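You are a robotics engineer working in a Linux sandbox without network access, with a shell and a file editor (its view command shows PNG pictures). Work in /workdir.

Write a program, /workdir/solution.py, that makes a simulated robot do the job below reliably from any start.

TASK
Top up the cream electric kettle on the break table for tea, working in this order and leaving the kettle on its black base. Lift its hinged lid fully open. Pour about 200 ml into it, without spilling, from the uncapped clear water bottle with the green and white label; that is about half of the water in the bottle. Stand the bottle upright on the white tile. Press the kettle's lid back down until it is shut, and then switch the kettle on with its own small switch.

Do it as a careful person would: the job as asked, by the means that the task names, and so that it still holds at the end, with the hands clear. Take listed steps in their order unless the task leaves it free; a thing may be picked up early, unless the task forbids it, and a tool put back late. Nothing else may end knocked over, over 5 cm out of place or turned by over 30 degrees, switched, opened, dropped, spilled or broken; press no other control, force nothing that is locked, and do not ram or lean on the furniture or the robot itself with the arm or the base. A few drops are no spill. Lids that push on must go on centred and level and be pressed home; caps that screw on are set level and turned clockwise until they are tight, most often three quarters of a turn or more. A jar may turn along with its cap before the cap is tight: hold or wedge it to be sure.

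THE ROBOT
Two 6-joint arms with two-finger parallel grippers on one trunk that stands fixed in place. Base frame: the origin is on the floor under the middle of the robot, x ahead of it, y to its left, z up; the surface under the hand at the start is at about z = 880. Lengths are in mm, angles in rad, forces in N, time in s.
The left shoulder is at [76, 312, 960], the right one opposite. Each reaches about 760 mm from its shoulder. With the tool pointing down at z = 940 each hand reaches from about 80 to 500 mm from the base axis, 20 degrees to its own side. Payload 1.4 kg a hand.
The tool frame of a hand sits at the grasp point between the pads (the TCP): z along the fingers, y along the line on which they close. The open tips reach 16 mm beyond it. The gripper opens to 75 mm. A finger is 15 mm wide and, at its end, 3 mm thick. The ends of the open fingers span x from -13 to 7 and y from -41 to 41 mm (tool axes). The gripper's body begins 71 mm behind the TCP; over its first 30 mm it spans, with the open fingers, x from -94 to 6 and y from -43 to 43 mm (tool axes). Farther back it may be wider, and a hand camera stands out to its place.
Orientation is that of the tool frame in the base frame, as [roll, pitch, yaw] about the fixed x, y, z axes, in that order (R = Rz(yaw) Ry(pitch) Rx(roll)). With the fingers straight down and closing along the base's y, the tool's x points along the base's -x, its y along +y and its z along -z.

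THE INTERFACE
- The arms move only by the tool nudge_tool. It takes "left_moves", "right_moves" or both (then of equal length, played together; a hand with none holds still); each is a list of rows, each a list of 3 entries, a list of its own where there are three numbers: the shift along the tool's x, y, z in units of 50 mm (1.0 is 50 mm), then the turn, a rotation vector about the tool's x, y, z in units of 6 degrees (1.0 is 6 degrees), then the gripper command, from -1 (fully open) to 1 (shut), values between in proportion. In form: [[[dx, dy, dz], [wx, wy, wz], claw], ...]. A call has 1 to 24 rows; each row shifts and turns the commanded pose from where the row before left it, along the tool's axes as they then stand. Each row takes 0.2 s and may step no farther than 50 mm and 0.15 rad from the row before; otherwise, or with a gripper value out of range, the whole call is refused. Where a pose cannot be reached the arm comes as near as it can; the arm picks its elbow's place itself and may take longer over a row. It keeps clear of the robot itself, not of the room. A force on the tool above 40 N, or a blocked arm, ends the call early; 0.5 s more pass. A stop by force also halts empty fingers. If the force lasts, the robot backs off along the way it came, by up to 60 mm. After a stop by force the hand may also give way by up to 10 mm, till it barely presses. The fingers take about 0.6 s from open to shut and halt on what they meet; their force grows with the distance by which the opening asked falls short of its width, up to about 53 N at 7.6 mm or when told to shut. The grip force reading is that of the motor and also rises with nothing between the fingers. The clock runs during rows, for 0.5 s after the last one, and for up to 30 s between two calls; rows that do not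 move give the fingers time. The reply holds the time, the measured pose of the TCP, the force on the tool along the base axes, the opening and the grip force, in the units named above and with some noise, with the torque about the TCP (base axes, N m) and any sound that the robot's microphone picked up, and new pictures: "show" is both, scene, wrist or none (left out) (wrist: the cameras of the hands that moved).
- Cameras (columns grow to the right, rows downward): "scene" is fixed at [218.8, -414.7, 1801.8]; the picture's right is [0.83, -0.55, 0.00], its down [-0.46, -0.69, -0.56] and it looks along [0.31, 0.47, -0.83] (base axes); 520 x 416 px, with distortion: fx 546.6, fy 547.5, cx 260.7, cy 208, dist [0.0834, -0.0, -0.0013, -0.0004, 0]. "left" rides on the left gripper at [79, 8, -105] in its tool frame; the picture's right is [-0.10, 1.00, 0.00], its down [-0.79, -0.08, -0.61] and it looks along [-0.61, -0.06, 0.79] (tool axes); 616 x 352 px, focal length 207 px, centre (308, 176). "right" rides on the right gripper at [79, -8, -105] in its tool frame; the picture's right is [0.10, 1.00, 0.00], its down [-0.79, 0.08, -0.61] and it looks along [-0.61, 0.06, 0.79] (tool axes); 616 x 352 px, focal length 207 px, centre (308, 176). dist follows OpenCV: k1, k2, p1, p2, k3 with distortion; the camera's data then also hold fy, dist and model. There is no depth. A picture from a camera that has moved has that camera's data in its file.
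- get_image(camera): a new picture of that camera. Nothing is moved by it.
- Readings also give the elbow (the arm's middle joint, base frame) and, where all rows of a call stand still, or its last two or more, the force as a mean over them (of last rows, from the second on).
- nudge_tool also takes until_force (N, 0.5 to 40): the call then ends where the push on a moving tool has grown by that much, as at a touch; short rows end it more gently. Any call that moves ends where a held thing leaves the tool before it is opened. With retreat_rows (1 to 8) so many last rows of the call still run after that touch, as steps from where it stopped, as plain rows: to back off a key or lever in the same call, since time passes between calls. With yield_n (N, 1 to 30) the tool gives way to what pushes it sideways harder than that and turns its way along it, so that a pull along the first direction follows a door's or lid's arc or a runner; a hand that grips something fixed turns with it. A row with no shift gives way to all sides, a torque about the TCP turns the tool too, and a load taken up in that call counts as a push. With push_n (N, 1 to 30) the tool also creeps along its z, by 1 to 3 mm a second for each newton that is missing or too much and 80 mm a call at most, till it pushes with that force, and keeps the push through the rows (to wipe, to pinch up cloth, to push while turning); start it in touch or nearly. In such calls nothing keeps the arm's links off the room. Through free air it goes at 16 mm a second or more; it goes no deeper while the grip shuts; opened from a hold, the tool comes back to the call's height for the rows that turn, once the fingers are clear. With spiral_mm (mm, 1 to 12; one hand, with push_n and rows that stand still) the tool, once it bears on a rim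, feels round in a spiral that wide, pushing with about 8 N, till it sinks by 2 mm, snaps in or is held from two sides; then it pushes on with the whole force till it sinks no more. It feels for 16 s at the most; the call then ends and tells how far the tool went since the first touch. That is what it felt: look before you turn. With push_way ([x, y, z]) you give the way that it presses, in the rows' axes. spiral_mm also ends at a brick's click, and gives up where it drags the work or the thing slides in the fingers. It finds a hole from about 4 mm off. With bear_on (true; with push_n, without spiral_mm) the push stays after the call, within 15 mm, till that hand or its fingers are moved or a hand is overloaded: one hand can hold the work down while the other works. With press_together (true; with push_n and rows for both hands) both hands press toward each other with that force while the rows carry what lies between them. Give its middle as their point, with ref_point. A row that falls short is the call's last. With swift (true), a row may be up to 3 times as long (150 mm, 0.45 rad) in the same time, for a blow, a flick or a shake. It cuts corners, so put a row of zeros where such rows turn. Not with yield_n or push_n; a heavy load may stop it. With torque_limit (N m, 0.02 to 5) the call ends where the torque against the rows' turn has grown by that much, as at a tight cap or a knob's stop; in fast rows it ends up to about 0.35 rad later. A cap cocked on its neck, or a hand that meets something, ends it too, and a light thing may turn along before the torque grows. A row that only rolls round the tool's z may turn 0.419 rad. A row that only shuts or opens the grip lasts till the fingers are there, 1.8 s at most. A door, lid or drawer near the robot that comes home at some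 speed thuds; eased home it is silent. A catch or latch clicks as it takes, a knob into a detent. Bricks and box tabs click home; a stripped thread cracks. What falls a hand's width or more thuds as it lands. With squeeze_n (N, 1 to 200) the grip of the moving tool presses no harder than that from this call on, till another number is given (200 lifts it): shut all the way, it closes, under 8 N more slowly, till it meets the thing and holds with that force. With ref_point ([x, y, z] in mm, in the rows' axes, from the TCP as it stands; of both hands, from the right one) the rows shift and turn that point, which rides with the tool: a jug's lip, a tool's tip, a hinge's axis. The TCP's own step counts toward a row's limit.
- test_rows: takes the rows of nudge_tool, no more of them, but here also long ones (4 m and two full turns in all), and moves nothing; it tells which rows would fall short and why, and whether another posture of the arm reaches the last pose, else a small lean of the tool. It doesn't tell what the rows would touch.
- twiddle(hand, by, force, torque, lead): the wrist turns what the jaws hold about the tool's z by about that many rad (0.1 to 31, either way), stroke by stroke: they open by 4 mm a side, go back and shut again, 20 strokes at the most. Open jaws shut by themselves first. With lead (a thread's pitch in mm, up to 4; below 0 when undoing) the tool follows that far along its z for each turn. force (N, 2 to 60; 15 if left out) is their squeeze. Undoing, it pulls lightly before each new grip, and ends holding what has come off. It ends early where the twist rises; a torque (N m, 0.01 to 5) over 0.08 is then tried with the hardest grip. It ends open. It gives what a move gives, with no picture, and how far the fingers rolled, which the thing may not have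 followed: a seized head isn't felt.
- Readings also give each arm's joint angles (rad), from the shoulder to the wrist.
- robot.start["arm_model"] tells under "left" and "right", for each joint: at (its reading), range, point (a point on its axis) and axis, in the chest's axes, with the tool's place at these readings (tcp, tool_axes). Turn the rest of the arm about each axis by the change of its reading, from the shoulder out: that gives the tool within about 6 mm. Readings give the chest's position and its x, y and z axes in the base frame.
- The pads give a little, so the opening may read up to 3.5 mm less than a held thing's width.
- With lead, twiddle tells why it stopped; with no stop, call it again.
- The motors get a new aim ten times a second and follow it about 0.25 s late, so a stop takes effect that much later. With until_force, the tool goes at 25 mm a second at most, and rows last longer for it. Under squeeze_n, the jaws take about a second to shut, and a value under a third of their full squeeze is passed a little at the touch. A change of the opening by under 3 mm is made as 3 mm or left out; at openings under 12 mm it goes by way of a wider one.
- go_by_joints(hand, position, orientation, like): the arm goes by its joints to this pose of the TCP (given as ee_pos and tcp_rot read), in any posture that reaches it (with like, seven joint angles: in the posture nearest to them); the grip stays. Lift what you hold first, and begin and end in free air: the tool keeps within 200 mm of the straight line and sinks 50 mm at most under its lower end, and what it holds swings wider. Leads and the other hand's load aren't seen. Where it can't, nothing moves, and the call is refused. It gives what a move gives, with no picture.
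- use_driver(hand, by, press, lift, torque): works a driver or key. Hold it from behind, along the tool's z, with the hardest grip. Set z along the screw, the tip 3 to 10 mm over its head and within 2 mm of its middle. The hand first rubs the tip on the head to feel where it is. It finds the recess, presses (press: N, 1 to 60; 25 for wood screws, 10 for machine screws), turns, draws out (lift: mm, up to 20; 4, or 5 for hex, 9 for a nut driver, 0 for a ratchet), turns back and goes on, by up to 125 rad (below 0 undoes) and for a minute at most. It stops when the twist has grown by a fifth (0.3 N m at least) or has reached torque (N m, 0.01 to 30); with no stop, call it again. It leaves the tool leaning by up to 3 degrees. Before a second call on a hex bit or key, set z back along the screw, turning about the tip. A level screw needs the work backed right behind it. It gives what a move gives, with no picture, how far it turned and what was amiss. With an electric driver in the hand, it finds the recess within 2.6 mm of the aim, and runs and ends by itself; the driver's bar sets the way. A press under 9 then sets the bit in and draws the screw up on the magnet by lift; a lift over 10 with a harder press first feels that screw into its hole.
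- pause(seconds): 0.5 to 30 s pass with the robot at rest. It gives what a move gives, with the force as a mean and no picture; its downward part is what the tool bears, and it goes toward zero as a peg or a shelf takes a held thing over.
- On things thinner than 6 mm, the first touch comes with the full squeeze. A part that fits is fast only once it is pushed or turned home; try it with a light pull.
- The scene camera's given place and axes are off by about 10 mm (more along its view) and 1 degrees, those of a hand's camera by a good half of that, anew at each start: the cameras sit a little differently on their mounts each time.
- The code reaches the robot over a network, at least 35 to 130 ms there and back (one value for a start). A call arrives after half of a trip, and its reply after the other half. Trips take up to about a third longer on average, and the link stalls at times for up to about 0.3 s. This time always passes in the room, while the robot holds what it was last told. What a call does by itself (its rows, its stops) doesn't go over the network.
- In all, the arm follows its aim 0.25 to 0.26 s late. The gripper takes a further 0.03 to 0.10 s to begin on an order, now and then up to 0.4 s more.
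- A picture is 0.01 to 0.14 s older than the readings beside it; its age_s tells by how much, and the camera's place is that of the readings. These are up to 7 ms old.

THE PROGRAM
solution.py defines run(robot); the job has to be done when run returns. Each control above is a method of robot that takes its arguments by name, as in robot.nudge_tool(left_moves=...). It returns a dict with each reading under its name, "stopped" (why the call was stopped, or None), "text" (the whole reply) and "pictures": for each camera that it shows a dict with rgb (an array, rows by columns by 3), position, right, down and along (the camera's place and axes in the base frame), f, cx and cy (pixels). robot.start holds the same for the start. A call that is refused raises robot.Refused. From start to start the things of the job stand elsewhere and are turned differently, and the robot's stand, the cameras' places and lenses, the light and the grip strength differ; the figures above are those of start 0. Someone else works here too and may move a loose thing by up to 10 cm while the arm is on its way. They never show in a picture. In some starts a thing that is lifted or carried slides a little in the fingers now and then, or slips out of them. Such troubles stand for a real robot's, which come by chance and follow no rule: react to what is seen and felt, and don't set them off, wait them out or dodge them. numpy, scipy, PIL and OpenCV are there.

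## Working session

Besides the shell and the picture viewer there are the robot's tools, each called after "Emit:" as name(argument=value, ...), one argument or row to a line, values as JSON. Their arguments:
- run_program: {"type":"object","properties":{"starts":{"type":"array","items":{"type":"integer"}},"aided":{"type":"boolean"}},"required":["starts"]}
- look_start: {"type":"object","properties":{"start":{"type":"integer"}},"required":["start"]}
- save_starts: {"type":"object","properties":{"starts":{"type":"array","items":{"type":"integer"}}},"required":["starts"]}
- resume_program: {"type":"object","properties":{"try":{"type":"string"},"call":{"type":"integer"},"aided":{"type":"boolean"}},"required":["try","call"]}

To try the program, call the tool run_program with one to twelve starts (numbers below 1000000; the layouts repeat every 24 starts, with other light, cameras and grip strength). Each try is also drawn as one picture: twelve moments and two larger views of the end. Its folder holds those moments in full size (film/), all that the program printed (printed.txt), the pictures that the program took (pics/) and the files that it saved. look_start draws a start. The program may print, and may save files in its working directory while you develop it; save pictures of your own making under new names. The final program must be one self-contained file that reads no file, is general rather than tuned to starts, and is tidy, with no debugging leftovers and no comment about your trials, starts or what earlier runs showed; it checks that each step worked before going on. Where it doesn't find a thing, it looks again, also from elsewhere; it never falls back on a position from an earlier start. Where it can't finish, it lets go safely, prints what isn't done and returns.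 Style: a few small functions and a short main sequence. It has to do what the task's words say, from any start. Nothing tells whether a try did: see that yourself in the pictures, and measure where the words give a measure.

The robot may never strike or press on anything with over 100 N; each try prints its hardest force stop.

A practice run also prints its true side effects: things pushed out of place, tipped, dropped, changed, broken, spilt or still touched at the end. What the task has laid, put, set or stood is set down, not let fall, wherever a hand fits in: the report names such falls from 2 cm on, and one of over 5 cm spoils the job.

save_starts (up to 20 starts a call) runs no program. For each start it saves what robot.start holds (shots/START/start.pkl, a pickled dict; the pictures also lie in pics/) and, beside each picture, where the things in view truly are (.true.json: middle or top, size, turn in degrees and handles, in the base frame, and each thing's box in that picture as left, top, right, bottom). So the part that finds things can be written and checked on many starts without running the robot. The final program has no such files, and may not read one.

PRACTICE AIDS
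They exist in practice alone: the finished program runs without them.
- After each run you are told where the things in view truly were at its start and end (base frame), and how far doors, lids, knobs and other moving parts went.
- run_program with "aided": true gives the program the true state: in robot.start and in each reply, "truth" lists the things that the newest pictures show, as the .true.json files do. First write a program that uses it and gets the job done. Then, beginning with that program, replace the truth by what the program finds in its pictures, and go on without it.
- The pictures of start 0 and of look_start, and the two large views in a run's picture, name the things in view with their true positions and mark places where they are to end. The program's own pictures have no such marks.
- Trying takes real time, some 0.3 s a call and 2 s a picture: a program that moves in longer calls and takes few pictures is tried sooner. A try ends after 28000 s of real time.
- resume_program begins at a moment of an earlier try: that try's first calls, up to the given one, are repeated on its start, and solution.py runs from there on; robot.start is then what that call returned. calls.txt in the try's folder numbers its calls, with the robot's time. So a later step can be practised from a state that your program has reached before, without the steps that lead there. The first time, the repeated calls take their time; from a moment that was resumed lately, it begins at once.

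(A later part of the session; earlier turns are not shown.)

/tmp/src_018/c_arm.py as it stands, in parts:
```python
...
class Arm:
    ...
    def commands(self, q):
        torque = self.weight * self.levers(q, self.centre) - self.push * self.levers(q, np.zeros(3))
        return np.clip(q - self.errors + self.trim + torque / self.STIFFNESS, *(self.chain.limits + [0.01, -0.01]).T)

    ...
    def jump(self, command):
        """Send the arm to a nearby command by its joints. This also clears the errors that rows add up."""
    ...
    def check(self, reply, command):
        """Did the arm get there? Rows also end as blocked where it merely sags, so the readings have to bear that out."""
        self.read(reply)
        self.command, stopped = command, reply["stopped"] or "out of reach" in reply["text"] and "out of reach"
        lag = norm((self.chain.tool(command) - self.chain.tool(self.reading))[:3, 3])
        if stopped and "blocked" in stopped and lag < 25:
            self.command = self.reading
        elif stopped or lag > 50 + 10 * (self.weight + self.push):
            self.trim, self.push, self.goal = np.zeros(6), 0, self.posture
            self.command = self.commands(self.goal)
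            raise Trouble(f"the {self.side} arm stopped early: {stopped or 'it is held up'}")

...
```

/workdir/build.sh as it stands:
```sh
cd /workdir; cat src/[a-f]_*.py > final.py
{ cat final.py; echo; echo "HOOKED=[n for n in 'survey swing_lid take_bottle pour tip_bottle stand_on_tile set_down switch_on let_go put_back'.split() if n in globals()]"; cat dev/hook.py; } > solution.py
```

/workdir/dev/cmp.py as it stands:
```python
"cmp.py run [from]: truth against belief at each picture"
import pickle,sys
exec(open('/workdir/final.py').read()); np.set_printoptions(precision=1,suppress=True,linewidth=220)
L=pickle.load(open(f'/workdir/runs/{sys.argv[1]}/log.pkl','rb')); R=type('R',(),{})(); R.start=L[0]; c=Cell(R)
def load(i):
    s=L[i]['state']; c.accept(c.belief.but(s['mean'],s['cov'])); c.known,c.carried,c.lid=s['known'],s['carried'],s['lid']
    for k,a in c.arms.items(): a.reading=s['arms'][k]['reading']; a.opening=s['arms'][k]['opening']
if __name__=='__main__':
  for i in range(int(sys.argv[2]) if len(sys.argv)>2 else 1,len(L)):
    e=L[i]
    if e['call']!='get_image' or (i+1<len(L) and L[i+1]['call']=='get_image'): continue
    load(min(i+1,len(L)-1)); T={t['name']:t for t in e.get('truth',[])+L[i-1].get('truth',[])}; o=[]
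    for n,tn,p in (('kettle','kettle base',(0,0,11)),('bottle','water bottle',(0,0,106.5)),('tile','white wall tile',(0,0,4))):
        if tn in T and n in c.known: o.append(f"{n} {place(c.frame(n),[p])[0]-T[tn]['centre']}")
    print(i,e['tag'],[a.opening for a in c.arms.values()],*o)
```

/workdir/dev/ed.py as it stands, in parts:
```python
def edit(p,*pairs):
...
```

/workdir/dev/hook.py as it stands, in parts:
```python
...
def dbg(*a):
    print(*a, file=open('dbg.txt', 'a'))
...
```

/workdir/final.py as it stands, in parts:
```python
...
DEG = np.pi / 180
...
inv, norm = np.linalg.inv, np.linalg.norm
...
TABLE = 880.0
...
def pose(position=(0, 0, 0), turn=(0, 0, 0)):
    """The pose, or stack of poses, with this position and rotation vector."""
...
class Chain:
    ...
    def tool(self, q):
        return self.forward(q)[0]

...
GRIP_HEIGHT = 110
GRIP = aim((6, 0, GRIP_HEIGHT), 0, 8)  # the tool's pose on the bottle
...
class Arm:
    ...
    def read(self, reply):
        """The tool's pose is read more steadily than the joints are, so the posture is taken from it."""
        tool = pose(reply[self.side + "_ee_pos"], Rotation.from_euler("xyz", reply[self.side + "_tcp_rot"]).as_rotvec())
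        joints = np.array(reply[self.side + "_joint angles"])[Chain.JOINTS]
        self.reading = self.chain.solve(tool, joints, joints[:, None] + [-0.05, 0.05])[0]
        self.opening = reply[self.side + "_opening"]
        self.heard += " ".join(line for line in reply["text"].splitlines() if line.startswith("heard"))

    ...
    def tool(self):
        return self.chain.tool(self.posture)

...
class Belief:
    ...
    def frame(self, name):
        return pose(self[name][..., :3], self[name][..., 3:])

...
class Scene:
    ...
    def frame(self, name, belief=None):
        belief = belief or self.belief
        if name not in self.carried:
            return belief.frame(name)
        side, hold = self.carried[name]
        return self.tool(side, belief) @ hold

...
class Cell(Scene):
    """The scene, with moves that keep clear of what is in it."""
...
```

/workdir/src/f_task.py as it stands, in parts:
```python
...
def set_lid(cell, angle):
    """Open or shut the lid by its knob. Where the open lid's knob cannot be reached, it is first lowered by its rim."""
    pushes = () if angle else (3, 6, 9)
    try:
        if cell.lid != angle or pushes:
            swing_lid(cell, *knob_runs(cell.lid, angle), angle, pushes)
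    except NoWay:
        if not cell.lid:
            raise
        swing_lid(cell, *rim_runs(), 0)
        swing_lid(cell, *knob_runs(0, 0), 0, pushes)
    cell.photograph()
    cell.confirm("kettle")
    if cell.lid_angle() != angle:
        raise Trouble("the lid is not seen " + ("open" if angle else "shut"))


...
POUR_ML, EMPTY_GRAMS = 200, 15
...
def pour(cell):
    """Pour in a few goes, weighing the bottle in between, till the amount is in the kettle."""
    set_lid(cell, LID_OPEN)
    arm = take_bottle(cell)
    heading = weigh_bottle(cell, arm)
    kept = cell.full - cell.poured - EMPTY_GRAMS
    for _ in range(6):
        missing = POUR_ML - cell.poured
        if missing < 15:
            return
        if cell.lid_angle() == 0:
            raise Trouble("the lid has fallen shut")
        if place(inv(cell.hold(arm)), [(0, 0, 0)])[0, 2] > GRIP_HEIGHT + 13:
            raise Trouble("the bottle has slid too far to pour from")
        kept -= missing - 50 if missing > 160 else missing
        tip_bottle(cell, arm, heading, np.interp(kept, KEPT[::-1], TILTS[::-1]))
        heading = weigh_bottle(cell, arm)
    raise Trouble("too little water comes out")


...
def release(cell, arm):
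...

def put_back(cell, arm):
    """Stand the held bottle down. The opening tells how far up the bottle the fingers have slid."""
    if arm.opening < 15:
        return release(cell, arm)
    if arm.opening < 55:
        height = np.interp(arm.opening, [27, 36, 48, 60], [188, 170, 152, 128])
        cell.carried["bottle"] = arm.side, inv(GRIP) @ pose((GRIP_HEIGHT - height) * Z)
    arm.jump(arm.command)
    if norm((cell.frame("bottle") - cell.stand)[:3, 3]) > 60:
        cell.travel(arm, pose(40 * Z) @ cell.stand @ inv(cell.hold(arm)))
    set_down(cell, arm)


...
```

```bash
cd /workdir; cat dev/calls.py; python dev/calls.py 022_start21 246 267 "water bottle" | cut -c1-220; python dev/calls.py 022_start17 176 201 "water bottle" | cut -c1-220
```

```text
"calls.py run from to [thing]: command against reading for the right or left arm"
import sys; args=sys.argv[:]; __name__='x'; exec(open('/workdir/dev/cmp.py').read())
name=args[4] if len(args)>4 else 'water bottle'
for i in range(int(args[2]),int(args[3])+1):
    e=L[i]
    if e['call']=='get_image': continue
    s='left' if 'left_moves' in e['kw'] or e['kw'].get('hand')=='left' else 'right'; a=c.arms[s]; n=L[min(i+1,len(L)-1)]['state']['arms'][s]
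    T=[t for t in e.get('truth',[]) if t['name']==name]
    print(i,e['call'][:5],'t%.0f'%e['t'],'S' if e['stopped'] else '','p',np.round(e[s+'_ee_pos']).astype(int),'cmd-p',(a.chain.tool(n['command'])[:3,3]-e[s+'_ee_pos']).round().astype(int),'dq',(n['command']-n['reading'])/DEG,'F',np.round(e[s+'_ft_force']).astype(int),'o',e[s+'_opening'],
          *[[v for k,v in t.items() if k in('centre','tilt','angle','at','value','turned_to','position')] for t in T])
246 nudge t330  p [660 -46 984] cmd-p [ 0 -1 -8] dq [-0.1  0.6  0.4 -0.4 -0.2 -0.2] F [-2 -2  1] o 59.8 [[642.0, -41.0, 986.0], 0]
248 go_by t331  p [660 -46 984] cmd-p [3 0 6] dq [-0.1 -0.  -0.3 -1.  -0.1 -0.1] F [-1 -1  0] o 59.8 [[642.0, -41.0, 987.0], 0]
249 go_by t332  p [660 -46 985] cmd-p [ 4  1 20] dq [-0.1 -0.7 -0.9 -1.8 -0.1 -0.2] F [-3 -2 -2] o 59.8 [[642.0, -41.0, 987.0], 0]
250 go_by t332  p [660 -46 985] cmd-p [ 5  2 35] dq [-0.  -1.3 -1.5 -2.5  0.3 -0.2] F [-4 -1 -4] o 59.8 [[642.0, -41.0, 987.0], 0]
251 go_by t333  p [660 -46 986] cmd-p [ 6  2 49] dq [-0.  -2.1 -1.8 -3.8  0.3 -0.2] F [-4 -2 -6] o 59.8 [[641.0, -41.0, 987.0], 1]
252 go_by t334  p [660 -46 992] cmd-p [ 6  1 58] dq [-0.1 -2.8 -1.9 -3.7  0.3 -0.1] F [-4 -2 -8] o 59.8 [[642.0, -41.0, 992.0], 2]
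253 go_by t335 S p [ 666  -45 1049] cmd-p [ 2  1 46] dq [ 0.  -1.9 -1.3 -4.5  0.3  0.1] F [4 1 2] o 47.6 [[639.0, -45.0, 987.0], 0]
254 go_by t336  p [ 670  -45 1069] cmd-p [-2  1 26] dq [ 0.  -1.7 -0.6 -1.  -0.5  0.2] F [ 2  1 -2] o 32.5 [[639.0, -44.0, 987.0], 1]
255 go_by t337  p [ 664  -49 1074] cmd-p [-1  5  9] dq [ 0.2 -0.7  0.  -0.5 -0.9  0.6] F [-6 -6  0] o 23.7 [[636.0, -44.0, 987.0], 1]
256 go_by t338  p [ 664  -49 1074] cmd-p [-3  7 -4] dq [ 0.3 -0.3  0.4  0.9 -1.2  1.6] F [6 3 3] o 23.1 [[636.0, -45.0, 987.0], 1]
257 go_by t338  p [ 665  -49 1073] cmd-p [ -4   8 -16] dq [ 0.4  0.1  0.8  2.2 -1.4  1.8] F [2 1 3] o 23.1 [[636.0, -45.0, 987.0], 1]
258 go_by t339  p [ 665  -49 1072] cmd-p [ -5  12 -31] dq [ 0.6  0.9  1.7  2.3 -1.9  2.7] F [ 2 -1  4] o 23.1 [[636.0, -45.0, 987.0], 1]
259 go_by t340  p [ 665  -48 1072] cmd-p [ -7  15 -46] dq [ 0.8  1.7  1.6  4.2 -2.4  3.6] F [2 0 7] o 23.4 [[636.0, -44.0, 987.0], 0]
260 go_by t341  p [ 666  -48 1072] cmd-p [ -8  19 -53] dq [ 1.   2.2  1.9  4.1 -2.7  4. ] F [ 1 -1  6] o 23.4 [[637.0, -44.0, 987.0], 0]
261 go_by t342  p [ 666  -47 1072] cmd-p [ -9  18 -59] dq [ 1.   2.3  2.5  3.9 -2.8  4. ] F [ 4 -1  8] o 23.4 [[637.0, -44.0, 987.0], 0]
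262 go_by t342  p [ 666  -47 1072] cmd-p [-10  18 -65] dq [ 1.   2.6  2.6  4.7 -2.8  3.9] F [5 0 9] o 23.9 [[637.0, -44.0, 987.0], 0]
263 nudge t348 S p [ 667  -52 1076] cmd-p [0 0 0] dq [0. 0. 0. 0. 0. 0.] F [1 0 2] o 22.4 [[639.0, -42.0, 988.0], 4]
264 go_by t348  p [ 668  -53 1076] cmd-p [-1  1  0] dq [ 0.1 -0.1  0.2 -0.1 -0.2  0.1] F [-2 -1  0] o 22.1 [[639.0, -42.0, 988.0], 4]
265 nudge t351  p [ 668  -53 1076] cmd-p [0 1 0] dq [ 0.  -0.1  0.3 -0.1 -0.2  0.1] F [-2 -2  0] o 74.9 [[643.0, -35.0, 986.0], 0]
266 nudge t354  p [ 578  -33 1089] cmd-p [-4 -1  6] dq [ 0.2 -1.1  1.3 -1.4 -0.  -0.2] F [4 2 0] o 74.9 [[643.0, -35.0, 986.0], 0]
267 go_by t355  p [ 267  164 1182] cmd-p [-1  1  0] dq [ 0.1 -0.4  0.2  0.1  0.4  0.1] F [ 0  1 -1] o 74.9 [[643.0, -35.0, 986.0], 0]
176 go_by t248  p [ 694  -91 1138] cmd-p [-5  1 52] dq [ 0.  -1.8 -1.7 -4.3 -0.3  1.4] F [-6 -1 -6] o 61.5 [[674.0, -83.0, 1133.0], 60]
177 go_by t250  p [ 693  -92 1132] cmd-p [-5  2 55] dq [ 0.1 -2.  -1.7 -4.4 -0.3  1.5] F [ 8  1 -1] o 61.5 [[674.0, -84.0, 1125.0], 53]
178 go_by t251  p [ 692  -90 1124] cmd-p [-5  2 60] dq [ 0.2 -2.4 -2.  -4.2 -0.1  1.3] F [-5 -1 -7] o 61.5 [[674.0, -84.0, 1116.0], 46]
179 go_by t252  p [ 690  -89 1121] cmd-p [-6  2 60] dq [ 0.2 -2.8 -1.3 -4.3 -0.4  1.2] F [ 2  1 -5] o 61.5 [[672.0, -83.0, 1112.0], 37]
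180 go_by t254  p [ 684  -87 1123] cmd-p [-5  2 56] dq [ 0.3 -2.7 -1.  -4.3  0.1  0.8] F [ 3  1 -3] o 61.5 [[667.0, -82.0, 1112.0], 29]
181 go_by t255  p [ 678  -84 1118] cmd-p [-4  2 57] dq [ 0.3 -2.7 -1.2 -4.4  0.1  0.6] F [-3 -1 -6] o 61.5 [[661.0, -81.0, 1108.0], 21]
182 go_by t256  p [ 673  -81 1114] cmd-p [-3  1 59] dq [ 0.1 -2.8 -0.9 -4.8 -0.2  0.5] F [ 2  1 -4] o 61.3 [[656.0, -81.0, 1103.0], 13]
183 go_by t258 S p [ 667  -78 1138] cmd-p [ 0  0 36] dq [ 0.  -1.2 -0.9 -3.6 -0.   0.2] F [-5 -2 -1] o 50.4 [[657.0, -75.0, 987.0], 0]
184 go_by t259  p [ 670  -77 1155] cmd-p [-3 -1 19] dq [-0.  -1.1 -0.5 -0.7 -0.1  0.1] F [ 2  1 -2] o 38.4 [[657.0, -75.0, 986.0], 0]
185 go_by t261  p [ 642  -80 1180] cmd-p [-3  1  4] dq [ 0.1 -0.7  0.5 -0.3 -0.  -0. ] F [-2 -1 -1] o 0.0 [[657.0, -75.0, 986.0], 0]
186 go_by t262  p [ 609  -92 1156] cmd-p [-3 -1  4] dq [ 0.2 -0.8  0.8 -0.5  0.6 -0.4] F [7 2 3] o 0.0 [[657.0, -75.0, 986.0], 0]
187 go_by t263  p [ 585 -108 1125] cmd-p [-3 -1  4] dq [ 0.1 -1.   1.1 -1.1  0.2 -0.4] F [6 2 2] o 0.0 [[657.0, -75.0, 986.0], 0]
188 go_by t264  p [ 577 -129 1090] cmd-p [-2 -1  4] dq [-0.1 -0.8  0.7 -0.7 -0.2 -0.7] F [8 2 1] o 0.0 [[657.0, -75.0, 986.0], 0]
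189 go_by t264  p [ 576 -130 1088] cmd-p [-2 -1  6] dq [-0.1 -0.7  0.3 -0.3 -0.3 -0.5] F [5 2 1] o 0.0 [[657.0, -75.0, 986.0], 0]
190 go_by t265  p [ 575 -130 1086] cmd-p [ 0 -1 -6] dq [-0.1  0.3  0.6 -0.4 -0.3 -0.5] F [1 1 2] o 0.0 [[657.0, -75.0, 986.0], 0]
191 go_by t266  p [ 576 -130 1072] cmd-p [ 0  0 -6] dq [-0.1  0.4  0.5 -0.3 -0.3 -0.4] F [1 0 2] o 0.0 [[657.0, -75.0, 986.0], 0]
192 go_by t267  p [ 574 -130 1062] cmd-p [ 0 -1 -9] dq [-0.1  0.5  0.6 -0.1 -0.2 -0.5] F [0 0 2] o 0.0 [[657.0, -75.0, 986.0], 0]
193 go_by t268  p [ 573 -131 1050] cmd-p [ -1  -1 -10] dq [-0.   0.5  0.5  0.5 -0.2 -0.4] F [0 0 2] o 0.0 [[657.0, -75.0, 986.0], 0]
194 go_by t268  p [ 571 -131 1042] cmd-p [-1 -1 -9] dq [-0.1  0.6  0.4  0.2 -0.2 -0.5] F [1 1 2] o 0.0 [[657.0, -75.0, 986.0], 0]
195 go_by t269  p [ 572 -132 1037] cmd-p [ 0 -1 -7] dq [-0.   0.4  0.3  0.2 -0.  -0.5] F [-1  0  2] o 0.0 [[657.0, -75.0, 986.0], 0]
196 go_by t270  p [ 571 -132 1031] cmd-p [ 0  0 -6] dq [ 0.   0.5  0.4 -0.5 -0.1 -0.3] F [-4 -1  1] o 0.0 [[657.0, -75.0, 986.0], 0]
197 go_by t271  p [ 571 -131 1025] cmd-p [ 0 -2 -7] dq [-0.2  0.6  0.5 -0.6 -0.1 -0.4] F [ 0 -1  3] o 0.0 [[657.0, -75.0, 986.0], 0]
198 nudge t274  p [ 562 -134  991] cmd-p [ 0 -1 -8] dq [-0.1  0.6 -0.   0.7  0.1 -0. ] F [0 0 2] o 0.0 [[657.0, -75.0, 986.0], 0]
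199 go_by t275  p [ 554 -136  966] cmd-p [-2 -1 -9] dq [-0.1  0.5  0.4  0.3 -0.1 -0.2] F [2 1 2] o 0.0 [[657.0, -75.0, 986.0], 0]
200 nudge t278  p [ 553 -137  964] cmd-p [-1 -1 -6] dq [-0.   0.5  0.2  0.2  0.  -0.1] F [ 0 -1  1] o 75.0 [[657.0, -75.0, 986.0], 0]
201 nudge t281  p [ 469 -165  980] cmd-p [-4 -2 -2] dq [-0.1 -0.8  0.6  0.8 -0.1 -0.1] F [4 1 0] o 75.0 [[657.0, -75.0, 986.0], 0]
```

```bash
cd /workdir; export OMP_NUM_THREADS=1 OPENBLAS_NUM_THREADS=1; cat > dev/tilts.py <<'E'
import pickle,sys,glob,re
exec(open('/workdir/final.py').read()); np.set_printoptions(precision=1,suppress=True,linewidth=220)
for d in sorted(sum((glob.glob(f'/workdir/runs/{p}*') for p in sys.argv[1:]),[])):
    try: L=pickle.load(open(d+'/log.pkl','rb'))
    except Exception: continue
    t=open(d+'/dbg.txt').read(); R=type('R',(),{})(); R.start=L[0]; c=Cell(R); o=[]
    W=[(int(a),int(b)) for a,b in re.findall(r'(\d+) weigh (\S+)',t)]; A=[(int(a),float(b)) for a,b in re.findall(r'(\d+) tip_bottle asked (\S+)',t)]
    for i,e in enumerate(L):
        if e.get('call')=='pause' and e['tag']=='tip_bottle':
            st=e['state']; s,h=st['carried']['bottle']; a=c.arms[s]; S=st['arms'][s]; tl=lambda q:np.arccos((a.chain.tool(q)@h)[2,2])/DEG
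            tr=[x['tilt'] for x in e.get('truth',L[i-1].get('truth',[])) or L[i-1].get('truth',[]) if x['name']=='water bottle']
            w=[b for n,b in W if n>i][:1]
            o.append(f"ask {tl(S['goal']):.1f} got {tl(S['reading']+S['errors']):.1f} raw {tl(S['reading']):.1f} true {tr} w {w}")
    if o: print(d[14:],W[0][1],' | '.join(o))
E
python dev/tilts.py 015 018 020 021 022
```

```text
015_start0 414 ask 84.7 got 84.3 raw 83.6 true [84] w [301] | ask 87.8 got 87.3 raw 87.2 true [88] w [213]
015_start10 408 ask 85.3 got 84.6 raw 82.1 true [84] w [281] | ask 88.7 got 88.1 raw 85.8 true [88] w [213]
015_start2 415 ask 84.6 got 84.1 raw 85.3 true [85] w [283] | ask 87.8 got 87.4 raw 88.5 true [88] w [213]
015_start4 424 ask 84.3 got 83.7 raw 82.8 true [84] w [302] | ask 87.8 got 87.5 raw 86.3 true [88] w [222]
015_start5 420 ask 84.9 got 84.3 raw 82.7 true [84] w [308] | ask 89.0 got 88.2 raw 86.7 true [88] w [222]
015_start6 412 ask 85.2 got 84.3 raw 84.7 true [84] w [301] | ask 89.3 got 88.7 raw 89.1 true [88] w [202]
018_start10 415 ask 84.6 got 84.0 raw 81.6 true [84] w [304] | ask 88.7 got 88.0 raw 85.1 true [87] w [230]
018_start12 413 ask 84.7 got 83.9 raw 85.6 true [84] w [308] | ask 89.1 got 88.1 raw 89.1 true [88] w [225]
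018_start13 419 ask 84.5 got 84.0 raw 86.3 true [85] w [284] | ask 87.5 got 86.9 raw 89.3 true [88] w [221]
018_start3 413 ask 84.8 got 84.6 raw 82.7 true [85] w [297] | ask 88.6 got 88.1 raw 86.5 true [88] w [209]
018_start5 417 ask 84.6 got 83.9 raw 82.2 true [83] w [323] | ask 89.4 got 88.7 raw 87.3 true [89] w [205]
018_start9 423 ask 84.3 got 84.0 raw 83.9 true [84] w [299] | ask 87.8 got 87.5 raw 87.7 true [88] w [210]
020_start25 420 ask 84.4 got 84.3 raw 86.3 true [] w [296] | ask 87.9 got 87.7 raw 89.9 true [] w [219]
020_start32 422 ask 84.3 got 83.9 raw 81.9 true [] w [301] | ask 87.9 got 87.7 raw 85.8 true [] w [213]
020_start44 425 ask 84.2 got 83.9 raw 84.1 true [] w [311] | ask 88.1 got 87.3 raw 88.0 true [] w [232]
020_start46 413 ask 84.7 got 84.1 raw 87.2 true [] w [304] | ask 88.9 got 88.5 raw 91.3 true [] w [221]
021_start55 417 ask 84.6 got 84.7 raw 81.9 true [85] w [297] | ask 88.2 got 88.2 raw 85.2 true [88] w [217]
021_start7 418 ask 84.5 got 85.1 raw 82.2 true [85] w [285] | ask 86.8 got 86.8 raw 84.4 true [87] w [242] | ask 88.0 got 87.8 raw 85.1 true [88] w [225]
022_start14 425 ask 84.2 got 83.3 raw 85.5 true [83] w [333] | ask 89.1 got 88.0 raw 90.2 true [87] w [234]
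022_start17 415 ask 84.8 got 83.6 raw 84.5 true [80] w [378] | ask 84.7 got 84.3 raw 85.5 true [84] w [298] | ask 88.5 got 87.3 raw 88.3 true [87] w [248] | ask 90.0 got 89.4 raw 90.8 true [90] w [182]
022_start21 405 ask 85.1 got 84.1 raw 84.6 true [64] w [413] | ask 85.1 got 84.4 raw 84.9 true [84] w [287] | ask 88.9 got 87.9 raw 88.6 true [88] w [211]
022_start7 420 ask 84.5 got 84.9 raw 81.8 true [84] w [311] | ask 88.6 got 88.8 raw 85.9 true [88] w [213]
```

```bash
cd /workdir; export OMP_NUM_THREADS=1 OPENBLAS_NUM_THREADS=1; grep -A14 "== swing_lid call 320 real 865" runs/022_start7/dbg.txt | cut -c1-120; python - <<'E'
import sys; sys.path.insert(0,'dev')
from ed import edit
edit('c_arm.py',('"blocked" in stopped and lag < 25:','"blocked" in stopped and lag < 25 + 20 * self.push:'),
 ('Rows also end as blocked where it merely sags,','Rows also end as blocked where it merely sags or pushes,'))
edit('f_task.py',('pushes = () if angle else (3, 6, 9)','pushes = () if angle else (3, 5)'),
('''    for _ in range(6):
        missing = POUR_ML''','''    for share in 0.75, 1, 0.6, 0.6, 0.8, 1, 1:
        missing = POUR_ML'''),
('kept -= missing - 50 if missing > 160 else missing','kept -= share * missing'),
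(('def put_back(cell, arm):','    if norm((cell.frame("bottle") - cell.stand)'),'''def put_back(cell, arm):
    """Stand the held bottle down. If it has slipped, the opening tells how far up it the fingers are."""
    arm.read(cell.robot.pause(seconds=2))
    if arm.opening < 55:
        height = np.interp(arm.opening, [30, 36, 48, 60], [195, 172, 153, 128])
        cell.carried["bottle"] = arm.side, inv(GRIP) @ pose((GRIP_HEIGHT - height) * Z)
    if arm.opening < 15 or cell.frame("bottle")[2, 3] < TABLE + 20:
        return release(cell, arm)
    arm.goal = arm.posture
    arm.jump(arm.commands(arm.goal))
'''))
E
sh build.sh; sed -i 's/if name == .pause. and/if name == "pause" and s.tag == "tip_bottle" and/' dev/hook.py; sh build.sh
```

```text
== swing_lid call 320 real 865
  319 route l to [ 590.    7. 1185.] q [0.65, 0.43, 1.48, -0.59, 2.15, 0.01] clear [181.   35.5] min 35
      fit kettle l  0.41 [732.3  42.3 880.3] [-0.  -0.  -5.3]
      fit kettle l r36 0.63 [717.3  47.2 879.5] [ 0.  0. -4.]
      fit kettle l r36 0.61 [718.7  46.6 879.5] [ 0.   0.  -3.9]
      fit kettle l r36 0.24 [633.8  52.1 879.9] [ 0.   0.  -2.3]
      fit kettle l r36 0.11 [551.5 141.4 879.8] [  0.    0.  -30.1]
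  322 find kettle True [717.3  47.2 879.5] [ 0.  0. -4.]
  323 set_grip 44.0
  324 follow l p [ 643.    3. 1181.] err [-3.3 -0.1  4.5] rot [-0.2 -0.4 -0.1]
  325 settle l p [ 646.    3. 1178.] err [-0.7  0.1  1.2] rot [ 0.1 -0.   0.1]
  326 follow l p [ 668.    1. 1177.] err [-1.1  0.5  1.3] rot [-0.  -0.2  0.3]
  328 settle l p [ 669.    1. 1176.] err [0.4 0.1 0.4] rot [ 0.3  0.1 -0.2]
  329 set_grip 10.8
  331 settle l p [ 676.   61. 1130.] err [ 2.9 -1.9  0.8] rot [-0.3 -0.5  0.1]
```

Emit:
run_program(
  starts=[21,0,79,16,19,23],
  aided=true,
)

```text
start 21: the program ran to its end; ended at 442 s after 356 calls; force stops 0; side effects: none; picture: runs/023_start21/film.png
truly, at the start (base frame, mm): kettle lid middle [721.0, -155.0, 1095.0], turned to -0.0 degrees (shut 0.0, open 82.0); water bottle middle [537.0, -92.0, 986.0], turned -97.0 degrees; kettle middle [720.0, -183.0, 994.0], turned -90.0 degrees; white wall tile middle [452.0, 26.0, 884.0], turned -29.0 degrees; kettle switch middle [623.0, -208.0, 918.0], turned to 0.0 degrees (shut 0.0, open 14.0); teaspoon middle [450.0, 470.0, 887.0], turned -170.0 degrees; enamel mug middle [440.0, 320.0, 920.0], turned -120.0 degrees; microwave door middle [328.0, -544.0, 1021.0], turned to 0.0 degrees (shut 0.0, open 100.0); kettle base middle [720.0, -152.0, 891.0], turned -90.0 degrees; microwave cord middle [785.0, -380.0, 909.0]; enamel mug middle [440.0, 180.0, 920.0], turned -180.0 degrees; microwave plug middle [878.0, -330.0, 1050.0], turned -90.0 degrees; ham sandwich middle [600.0, 530.0, 898.0]; dish towel middle [613.0, 397.0, 881.0], its own corners [[543.0, 501.0, 881.0], [537.0, 304.0, 881.0], [675.0, 296.0, 881.0], [682.0, 493.0, 881.0]], 100% lying open; kettle cord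 middle [849.0, -94.0, 919.0]; paper cup middle [620.0, 100.0, 936.0], turned -180.0 degrees
truly, at the end (base frame, mm): kettle lid middle [722.0, -155.0, 1095.0], turned to -0.0 degrees (shut 0.0, open 82.0); water bottle middle [453.0, 27.0, 994.0], turned -93.0 degrees; kettle middle [721.0, -183.0, 994.0], turned -92.0 degrees; white wall tile middle [452.0, 26.0, 884.0], turned -29.0 degrees; kettle switch middle [624.0, -203.0, 909.0], turned to 14.0 degrees (shut 0.0, open 14.0); enamel mug middle [440.0, 180.0, 920.0], turned -180.0 degrees; enamel mug middle [440.0, 320.0, 920.0], turned -120.0 degrees; microwave door middle [328.0, -544.0, 1021.0], turned to 0.0 degrees (shut 0.0, open 100.0); paper cup middle [620.0, 100.0, 936.0], turned -180.0 degrees
truly, parts that move: kettle lid turns from 0 (shut) to 82 (open) degrees: -0 at the start, -0 to 82 on the way, -0 at the end; kettle switch turns from 0 (shut) to 14 (open) degrees: 0 at the start, 0 to 14 on the way, 14 at the end; microwave door turns from 0 (shut) to 100 (open) degrees: 0 at the start, 0 to 0 on the way, 0 at the end; radio tuning knob turns from 0 (shut) to 270 (open) degrees: 0 at the start, 0 to 0 on the way, 0 at the end; radio volume knob turns from 0 (shut) to 270 (open) degrees: 0 at the start, 0 to 0 on the way, 0 at the end
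Done: about 190 ml poured, the lid is shut and the kettle is on.

start 0: the program ran to its end; ended at 410 s after 317 calls; force stops 0; side effects: none; picture: runs/023_start0/film.png
truly, at the start (base frame, mm): kettle lid middle [721.0, -105.0, 1095.0], turned to -0.0 degrees (shut 0.0, open 82.0); water bottle middle [568.0, -82.0, 986.0], turned -78.0 degrees; kettle middle [720.0, -133.0, 994.0], turned -90.0 degrees; white wall tile middle [433.0, -68.0, 884.0], turned -130.0 degrees; kettle switch middle [623.0, -158.0, 918.0], turned to 0.0 degrees (shut 0.0, open 14.0); teaspoon middle [450.0, 520.0, 887.0], turned -170.0 degrees; enamel mug middle [440.0, 370.0, 920.0], turned -120.0 degrees; microwave door middle [328.0, -494.0, 1021.0], turned to 0.0 degrees (shut 0.0, open 100.0); enamel mug middle [440.0, 230.0, 920.0], turned -180.0 degrees; kettle base middle [720.0, -102.0, 891.0], turned -90.0 degrees; dish towel middle [613.0, 447.0, 881.0], its own corners [[543.0, 551.0, 881.0], [537.0, 354.0, 881.0], [675.0, 346.0, 881.0], [682.0, 543.0, 881.0]], 100% lying open; ham sandwich middle [600.0, 580.0, 898.0]; microwave cord middle [785.0, -330.0, 909.0]; paper cup middle [620.0, 150.0, 936.0], turned -180.0 degrees
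truly, at the end (base frame, mm): kettle lid middle [721.0, -105.0, 1095.0], turned to -0.0 degrees (shut 0.0, open 82.0); water bottle middle [436.0, -68.0, 994.0], turned -75.0 degrees; kettle middle [720.0, -133.0, 994.0], turned -92.0 degrees; white wall tile middle [433.0, -68.0, 884.0], turned -130.0 degrees; kettle switch middle [624.0, -153.0, 909.0], turned to 14.0 degrees (shut 0.0, open 14.0); enamel mug middle [440.0, 230.0, 920.0], turned -180.0 degrees; microwave door middle [328.0, -494.0, 1021.0], turned to 0.0 degrees (shut 0.0, open 100.0); enamel mug middle [440.0, 370.0, 920.0], turned -120.0 degrees; paper cup middle [620.0, 150.0, 936.0], turned -180.0 degrees
truly, parts that move: kettle lid turns from 0 (shut) to 82 (open) degrees: -0 at the start, -0 to 82 on the way, -0 at the end; kettle switch turns from 0 (shut) to 14 (open) degrees: 0 at the start, 0 to 14 on the way, 14 at the end; microwave door turns from 0 (shut) to 100 (open) degrees: 0 at the start, 0 to 0 on the way, 0 at the end; microwave turntable turns from 0 (shut) to 90 (open) degrees: 0 at the start, 0 to 0 on the way, 0 at the end; radio tuning knob turns from 0 (shut) to 270 (open) degrees: 0 at the start, 0 to 0 on the way, 0 at the end; radio volume knob turns from 0 (shut) to 270 (open) degrees: 0 at the start, 0 to 0 on the way, 0 at the end
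Done: about 206 ml poured, the lid is shut and the kettle is on.

start 79: the program ran to its end; ended at 419 s after 323 calls; force stops 0; side effects: none; picture: runs/023_start79/film.png
truly, at the start (base frame, mm): kettle lid middle [721.0, 45.0, 1095.0], turned to -0.0 degrees (shut 0.0, open 82.0); water bottle middle [554.0, 143.0, 986.0], turned 84.0 degrees; kettle middle [720.0, 17.0, 994.0], turned -90.0 degrees; white wall tile middle [412.0, 42.0, 884.0], turned 166.0 degrees; kettle switch middle [623.0, -8.0, 918.0], turned to 0.0 degrees (shut 0.0, open 14.0); microwave power dial middle [300.0, -574.0, 1074.0], turned to 180.0 degrees (shut 0.0, open 180.0); microwave door middle [328.0, -344.0, 1021.0], turned to 0.0 degrees (shut 0.0, open 100.0); microwave timer dial middle [300.0, -574.0, 977.0], turned to 0.0 degrees (shut 0.0, open 300.0); enamel mug middle [440.0, 520.0, 920.0], turned -120.0 degrees; enamel mug middle [440.0, 380.0, 920.0], turned -180.0 degrees; teaspoon middle [450.0, 670.0, 887.0], turned -170.0 degrees; microwave turntable middle [494.0, -353.0, 928.0], turned to 0.0 degrees (shut 0.0, open 90.0); dish towel middle [613.0, 597.0, 881.0], its own corners [[543.0, 701.0, 881.0], [537.0, 504.0, 881.0], [675.0, 496.0, 881.0], [682.0, 693.0, 881.0]], 100% lying open; paper cup middle [620.0, 300.0, 936.0], turned -180.0 degrees
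truly, at the end (base frame, mm): kettle lid middle [722.0, 39.0, 1095.0], turned to -0.0 degrees (shut 0.0, open 82.0); water bottle middle [410.0, 50.0, 994.0], turned 89.0 degrees; kettle middle [720.0, 12.0, 994.0], turned -94.0 degrees; white wall tile middle [412.0, 42.0, 884.0], turned 166.0 degrees; kettle switch middle [623.0, -5.0, 909.0], turned to 14.0 degrees (shut 0.0, open 14.0); microwave door middle [328.0, -344.0, 1021.0], turned to 0.0 degrees (shut 0.0, open 100.0); microwave turntable middle [494.0, -353.0, 928.0], turned to 0.0 degrees (shut 0.0, open 90.0); enamel mug middle [440.0, 380.0, 920.0], turned -180.0 degrees
truly, parts that move: kettle lid turns from 0 (shut) to 82 (open) degrees: -0 at the start, -0 to 82 on the way, -0 at the end; kettle switch turns from 0 (shut) to 14 (open) degrees: 0 at the start, 0 to 14 on the way, 14 at the end; microwave power dial turns from 0 (shut) to 180 (open) degrees: 180 at the start, 180 to 180 on the way, 180 at the end; microwave door turns from 0 (shut) to 100 (open) degrees: 0 at the start, 0 to 0 on the way, 0 at the end; microwave timer dial turns from 0 (shut) to 300 (open) degrees: 0 at the start, 0 to 0 on the way, 0 at the end; microwave turntable turns from 0 (shut) to 90 (open) degrees: 0 at the start, 0 to 0 on the way, 0 at the end; radio tuning knob turns from 0 (shut) to 270 (open) degrees: 0 at the start, 0 to 0 on the way, 0 at the end; radio volume knob turns from 0 (shut) to 270 (open) degrees: 0 at the start, 0 to 0 on the way, 0 at the end
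Done: about 199 ml poured, the lid is shut and the kettle is on.

start 16: the program ran to its end; ended at 391 s after 312 calls; force stops 0; side effects: none; picture: runs/023_start16/film.png
truly, at the start (base frame, mm): kettle lid middle [721.0, -155.0, 1095.0], turned to -0.0 degrees (shut 0.0, open 82.0); water bottle middle [503.0, 46.0, 986.0], turned 169.0 degrees; kettle middle [720.0, -183.0, 994.0], turned -90.0 degrees; white wall tile middle [489.0, -140.0, 884.0], turned 133.0 degrees; kettle switch middle [623.0, -208.0, 918.0], turned to 0.0 degrees (shut 0.0, open 14.0); teaspoon middle [450.0, 470.0, 887.0], turned -170.0 degrees; enamel mug middle [440.0, 320.0, 920.0], turned -120.0 degrees; microwave door middle [328.0, -544.0, 1021.0], turned to 0.0 degrees (shut 0.0, open 100.0); kettle base middle [720.0, -152.0, 891.0], turned -90.0 degrees; microwave cord middle [785.0, -380.0, 909.0]; enamel mug middle [440.0, 180.0, 920.0], turned -180.0 degrees; microwave plug middle [878.0, -330.0, 1050.0], turned -90.0 degrees; ham sandwich middle [600.0, 530.0, 898.0]; dish towel middle [613.0, 397.0, 881.0], its own corners [[543.0, 501.0, 881.0], [537.0, 304.0, 881.0], [675.0, 296.0, 881.0], [682.0, 493.0, 881.0]], 100% lying open; kettle cord middle [849.0, -94.0, 919.0]; paper cup middle [620.0, 100.0, 936.0], turned -180.0 degrees
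truly, at the end (base frame, mm): kettle lid middle [721.0, -156.0, 1095.0], turned to -0.0 degrees (shut 0.0, open 82.0); water bottle middle [486.0, -142.0, 994.0], turned 153.0 degrees; kettle middle [720.0, -184.0, 994.0], turned -90.0 degrees; white wall tile middle [489.0, -140.0, 884.0], turned 133.0 degrees; kettle switch middle [624.0, -207.0, 909.0], turned to 14.0 degrees (shut 0.0, open 14.0); enamel mug middle [440.0, 180.0, 920.0], turned -180.0 degrees; enamel mug middle [440.0, 320.0, 920.0], turned -120.0 degrees; microwave door middle [328.0, -544.0, 1021.0], turned to 0.0 degrees (shut 0.0, open 100.0); paper cup middle [620.0, 100.0, 936.0], turned -180.0 degrees
truly, parts that move: kettle lid turns from 0 (shut) to 82 (open) degrees: -0 at the start, -0 to 82 on the way, -0 at the end; kettle switch turns from 0 (shut) to 14 (open) degrees: 0 at the start, 0 to 14 on the way, 14 at the end; microwave door turns from 0 (shut) to 100 (open) degrees: 0 at the start, 0 to 0 on the way, 0 at the end; radio tuning knob turns from 0 (shut) to 270 (open) degrees: 0 at the start, 0 to 0 on the way, 0 at the end; radio volume knob turns from 0 (shut) to 270 (open) degrees: 0 at the start, 0 to 0 on the way, 0 at the end
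Done: about 200 ml poured, the lid is shut and the kettle is on.

start 19: the program ran to its end; ended at 384 s after 307 calls; force stops 0; side effects: none; picture: runs/023_start19/film.png
truly, at the start (base frame, mm): kettle lid middle [721.0, -155.0, 1095.0], turned to -0.0 degrees (shut 0.0, open 82.0); water bottle middle [518.0, -45.0, 986.0], turned 115.0 degrees; kettle middle [720.0, -183.0, 994.0], turned -90.0 degrees; white wall tile middle [443.0, -153.0, 884.0], turned -180.0 degrees; kettle switch middle [623.0, -208.0, 918.0], turned to 0.0 degrees (shut 0.0, open 14.0); teaspoon middle [450.0, 470.0, 887.0], turned -170.0 degrees; enamel mug middle [440.0, 320.0, 920.0], turned -120.0 degrees; kettle base middle [720.0, -152.0, 891.0], turned -90.0 degrees; microwave cord middle [785.0, -380.0, 909.0]; enamel mug middle [440.0, 180.0, 920.0], turned -180.0 degrees; microwave plug middle [878.0, -330.0, 1050.0], turned -90.0 degrees; ham sandwich middle [600.0, 530.0, 898.0]; dish towel middle [613.0, 397.0, 881.0], its own corners [[543.0, 501.0, 881.0], [537.0, 304.0, 881.0], [675.0, 296.0, 881.0], [682.0, 493.0, 881.0]], 100% lying open; kettle cord middle [849.0, -94.0, 919.0]; paper cup middle [620.0, 100.0, 936.0], turned -180.0 degrees
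truly, at the end (base frame, mm): kettle lid middle [722.0, -158.0, 1095.0], turned to -0.0 degrees (shut 0.0, open 82.0); water bottle middle [446.0, -159.0, 994.0], turned 103.0 degrees; kettle middle [721.0, -186.0, 994.0], turned -92.0 degrees; white wall tile middle [443.0, -153.0, 884.0], turned -180.0 degrees; kettle switch middle [624.0, -205.0, 909.0], turned to 14.0 degrees (shut 0.0, open 14.0); enamel mug middle [440.0, 180.0, 920.0], turned -180.0 degrees; enamel mug middle [440.0, 320.0, 920.0], turned -120.0 degrees; microwave door middle [328.0, -544.0, 1021.0], turned to 0.0 degrees (shut 0.0, open 100.0); paper cup middle [620.0, 100.0, 936.0], turned -180.0 degrees
truly, parts that move: kettle lid turns from 0 (shut) to 82 (open) degrees: -0 at the start, -0 to 82 on the way, -0 at the end; kettle switch turns from 0 (shut) to 14 (open) degrees: 0 at the start, 0 to 14 on the way, 14 at the end; microwave door turns from 0 (shut) to 100 (open) degrees: 0 at the start, 0 to 0 on the way, 0 at the end; radio tuning knob turns from 0 (shut) to 270 (open) degrees: 0 at the start, 0 to 0 on the way, 0 at the end; radio volume knob turns from 0 (shut) to 270 (open) degrees: 0 at the start, 0 to 0 on the way, 0 at the end
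Done: about 186 ml poured, the lid is shut and the kettle is on.

start 23: the program ran to its end; ended at 380 s after 310 calls; force stops 0; side effects: none; picture: runs/023_start23/film.png
truly, at the start (base frame, mm): kettle lid middle [721.0, -155.0, 1095.0], turned to -0.0 degrees (shut 0.0, open 82.0); water bottle middle [465.0, -76.0, 986.0], turned -160.0 degrees; kettle middle [720.0, -183.0, 994.0], turned -90.0 degrees; white wall tile middle [419.0, -200.0, 884.0], turned -160.0 degrees; kettle switch middle [623.0, -208.0, 918.0], turned to 0.0 degrees (shut 0.0, open 14.0); enamel mug middle [440.0, 320.0, 920.0], turned -120.0 degrees; enamel mug middle [440.0, 180.0, 920.0], turned -180.0 degrees; teaspoon middle [450.0, 470.0, 887.0], turned -170.0 degrees; microwave door middle [328.0, -544.0, 1021.0], turned to 0.0 degrees (shut 0.0, open 100.0); kettle base middle [720.0, -152.0, 891.0], turned -90.0 degrees; microwave cord middle [785.0, -380.0, 909.0]; dish towel middle [613.0, 397.0, 881.0], its own corners [[543.0, 501.0, 881.0], [537.0, 304.0, 881.0], [675.0, 296.0, 881.0], [682.0, 493.0, 881.0]], 100% lying open; microwave plug middle [878.0, -330.0, 1050.0], turned -90.0 degrees; paper cup middle [620.0, 100.0, 936.0], turned -180.0 degrees; ham sandwich middle [600.0, 530.0, 898.0]; kettle cord middle [849.0, -94.0, 919.0]
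truly, at the end (base frame, mm): kettle lid middle [722.0, -155.0, 1095.0], turned to -0.0 degrees (shut 0.0, open 82.0); water bottle middle [420.0, -199.0, 994.0], turned -179.0 degrees; kettle middle [721.0, -183.0, 994.0], turned -91.0 degrees; white wall tile middle [419.0, -200.0, 884.0], turned -160.0 degrees; kettle switch middle [625.0, -205.0, 909.0], turned to 14.0 degrees (shut 0.0, open 14.0); enamel mug middle [440.0, 180.0, 920.0], turned -180.0 degrees; enamel mug middle [440.0, 320.0, 920.0], turned -120.0 degrees; microwave door middle [328.0, -544.0, 1021.0], turned to 0.0 degrees (shut 0.0, open 100.0); paper cup middle [620.0, 100.0, 936.0], turned -180.0 degrees
truly, parts that move: kettle lid turns from 0 (shut) to 82 (open) degrees: -0 at the start, -0 to 82 on the way, -0 at the end; kettle switch turns from 0 (shut) to 14 (open) degrees: 0 at the start, 0 to 14 on the way, 14 at the end; microwave door turns from 0 (shut) to 100 (open) degrees: 0 at the start, 0 to 0 on the way, 0 at the end; radio tuning knob turns from 0 (shut) to 270 (open) degrees: 0 at the start, 0 to 0 on the way, 0 at the end; radio volume knob turns from 0 (shut) to 270 (open) degrees: 0 at the start, 0 to 0 on the way, 0 at the end
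Done: about 200 ml poured, the lid is shut and the kettle is on.
```

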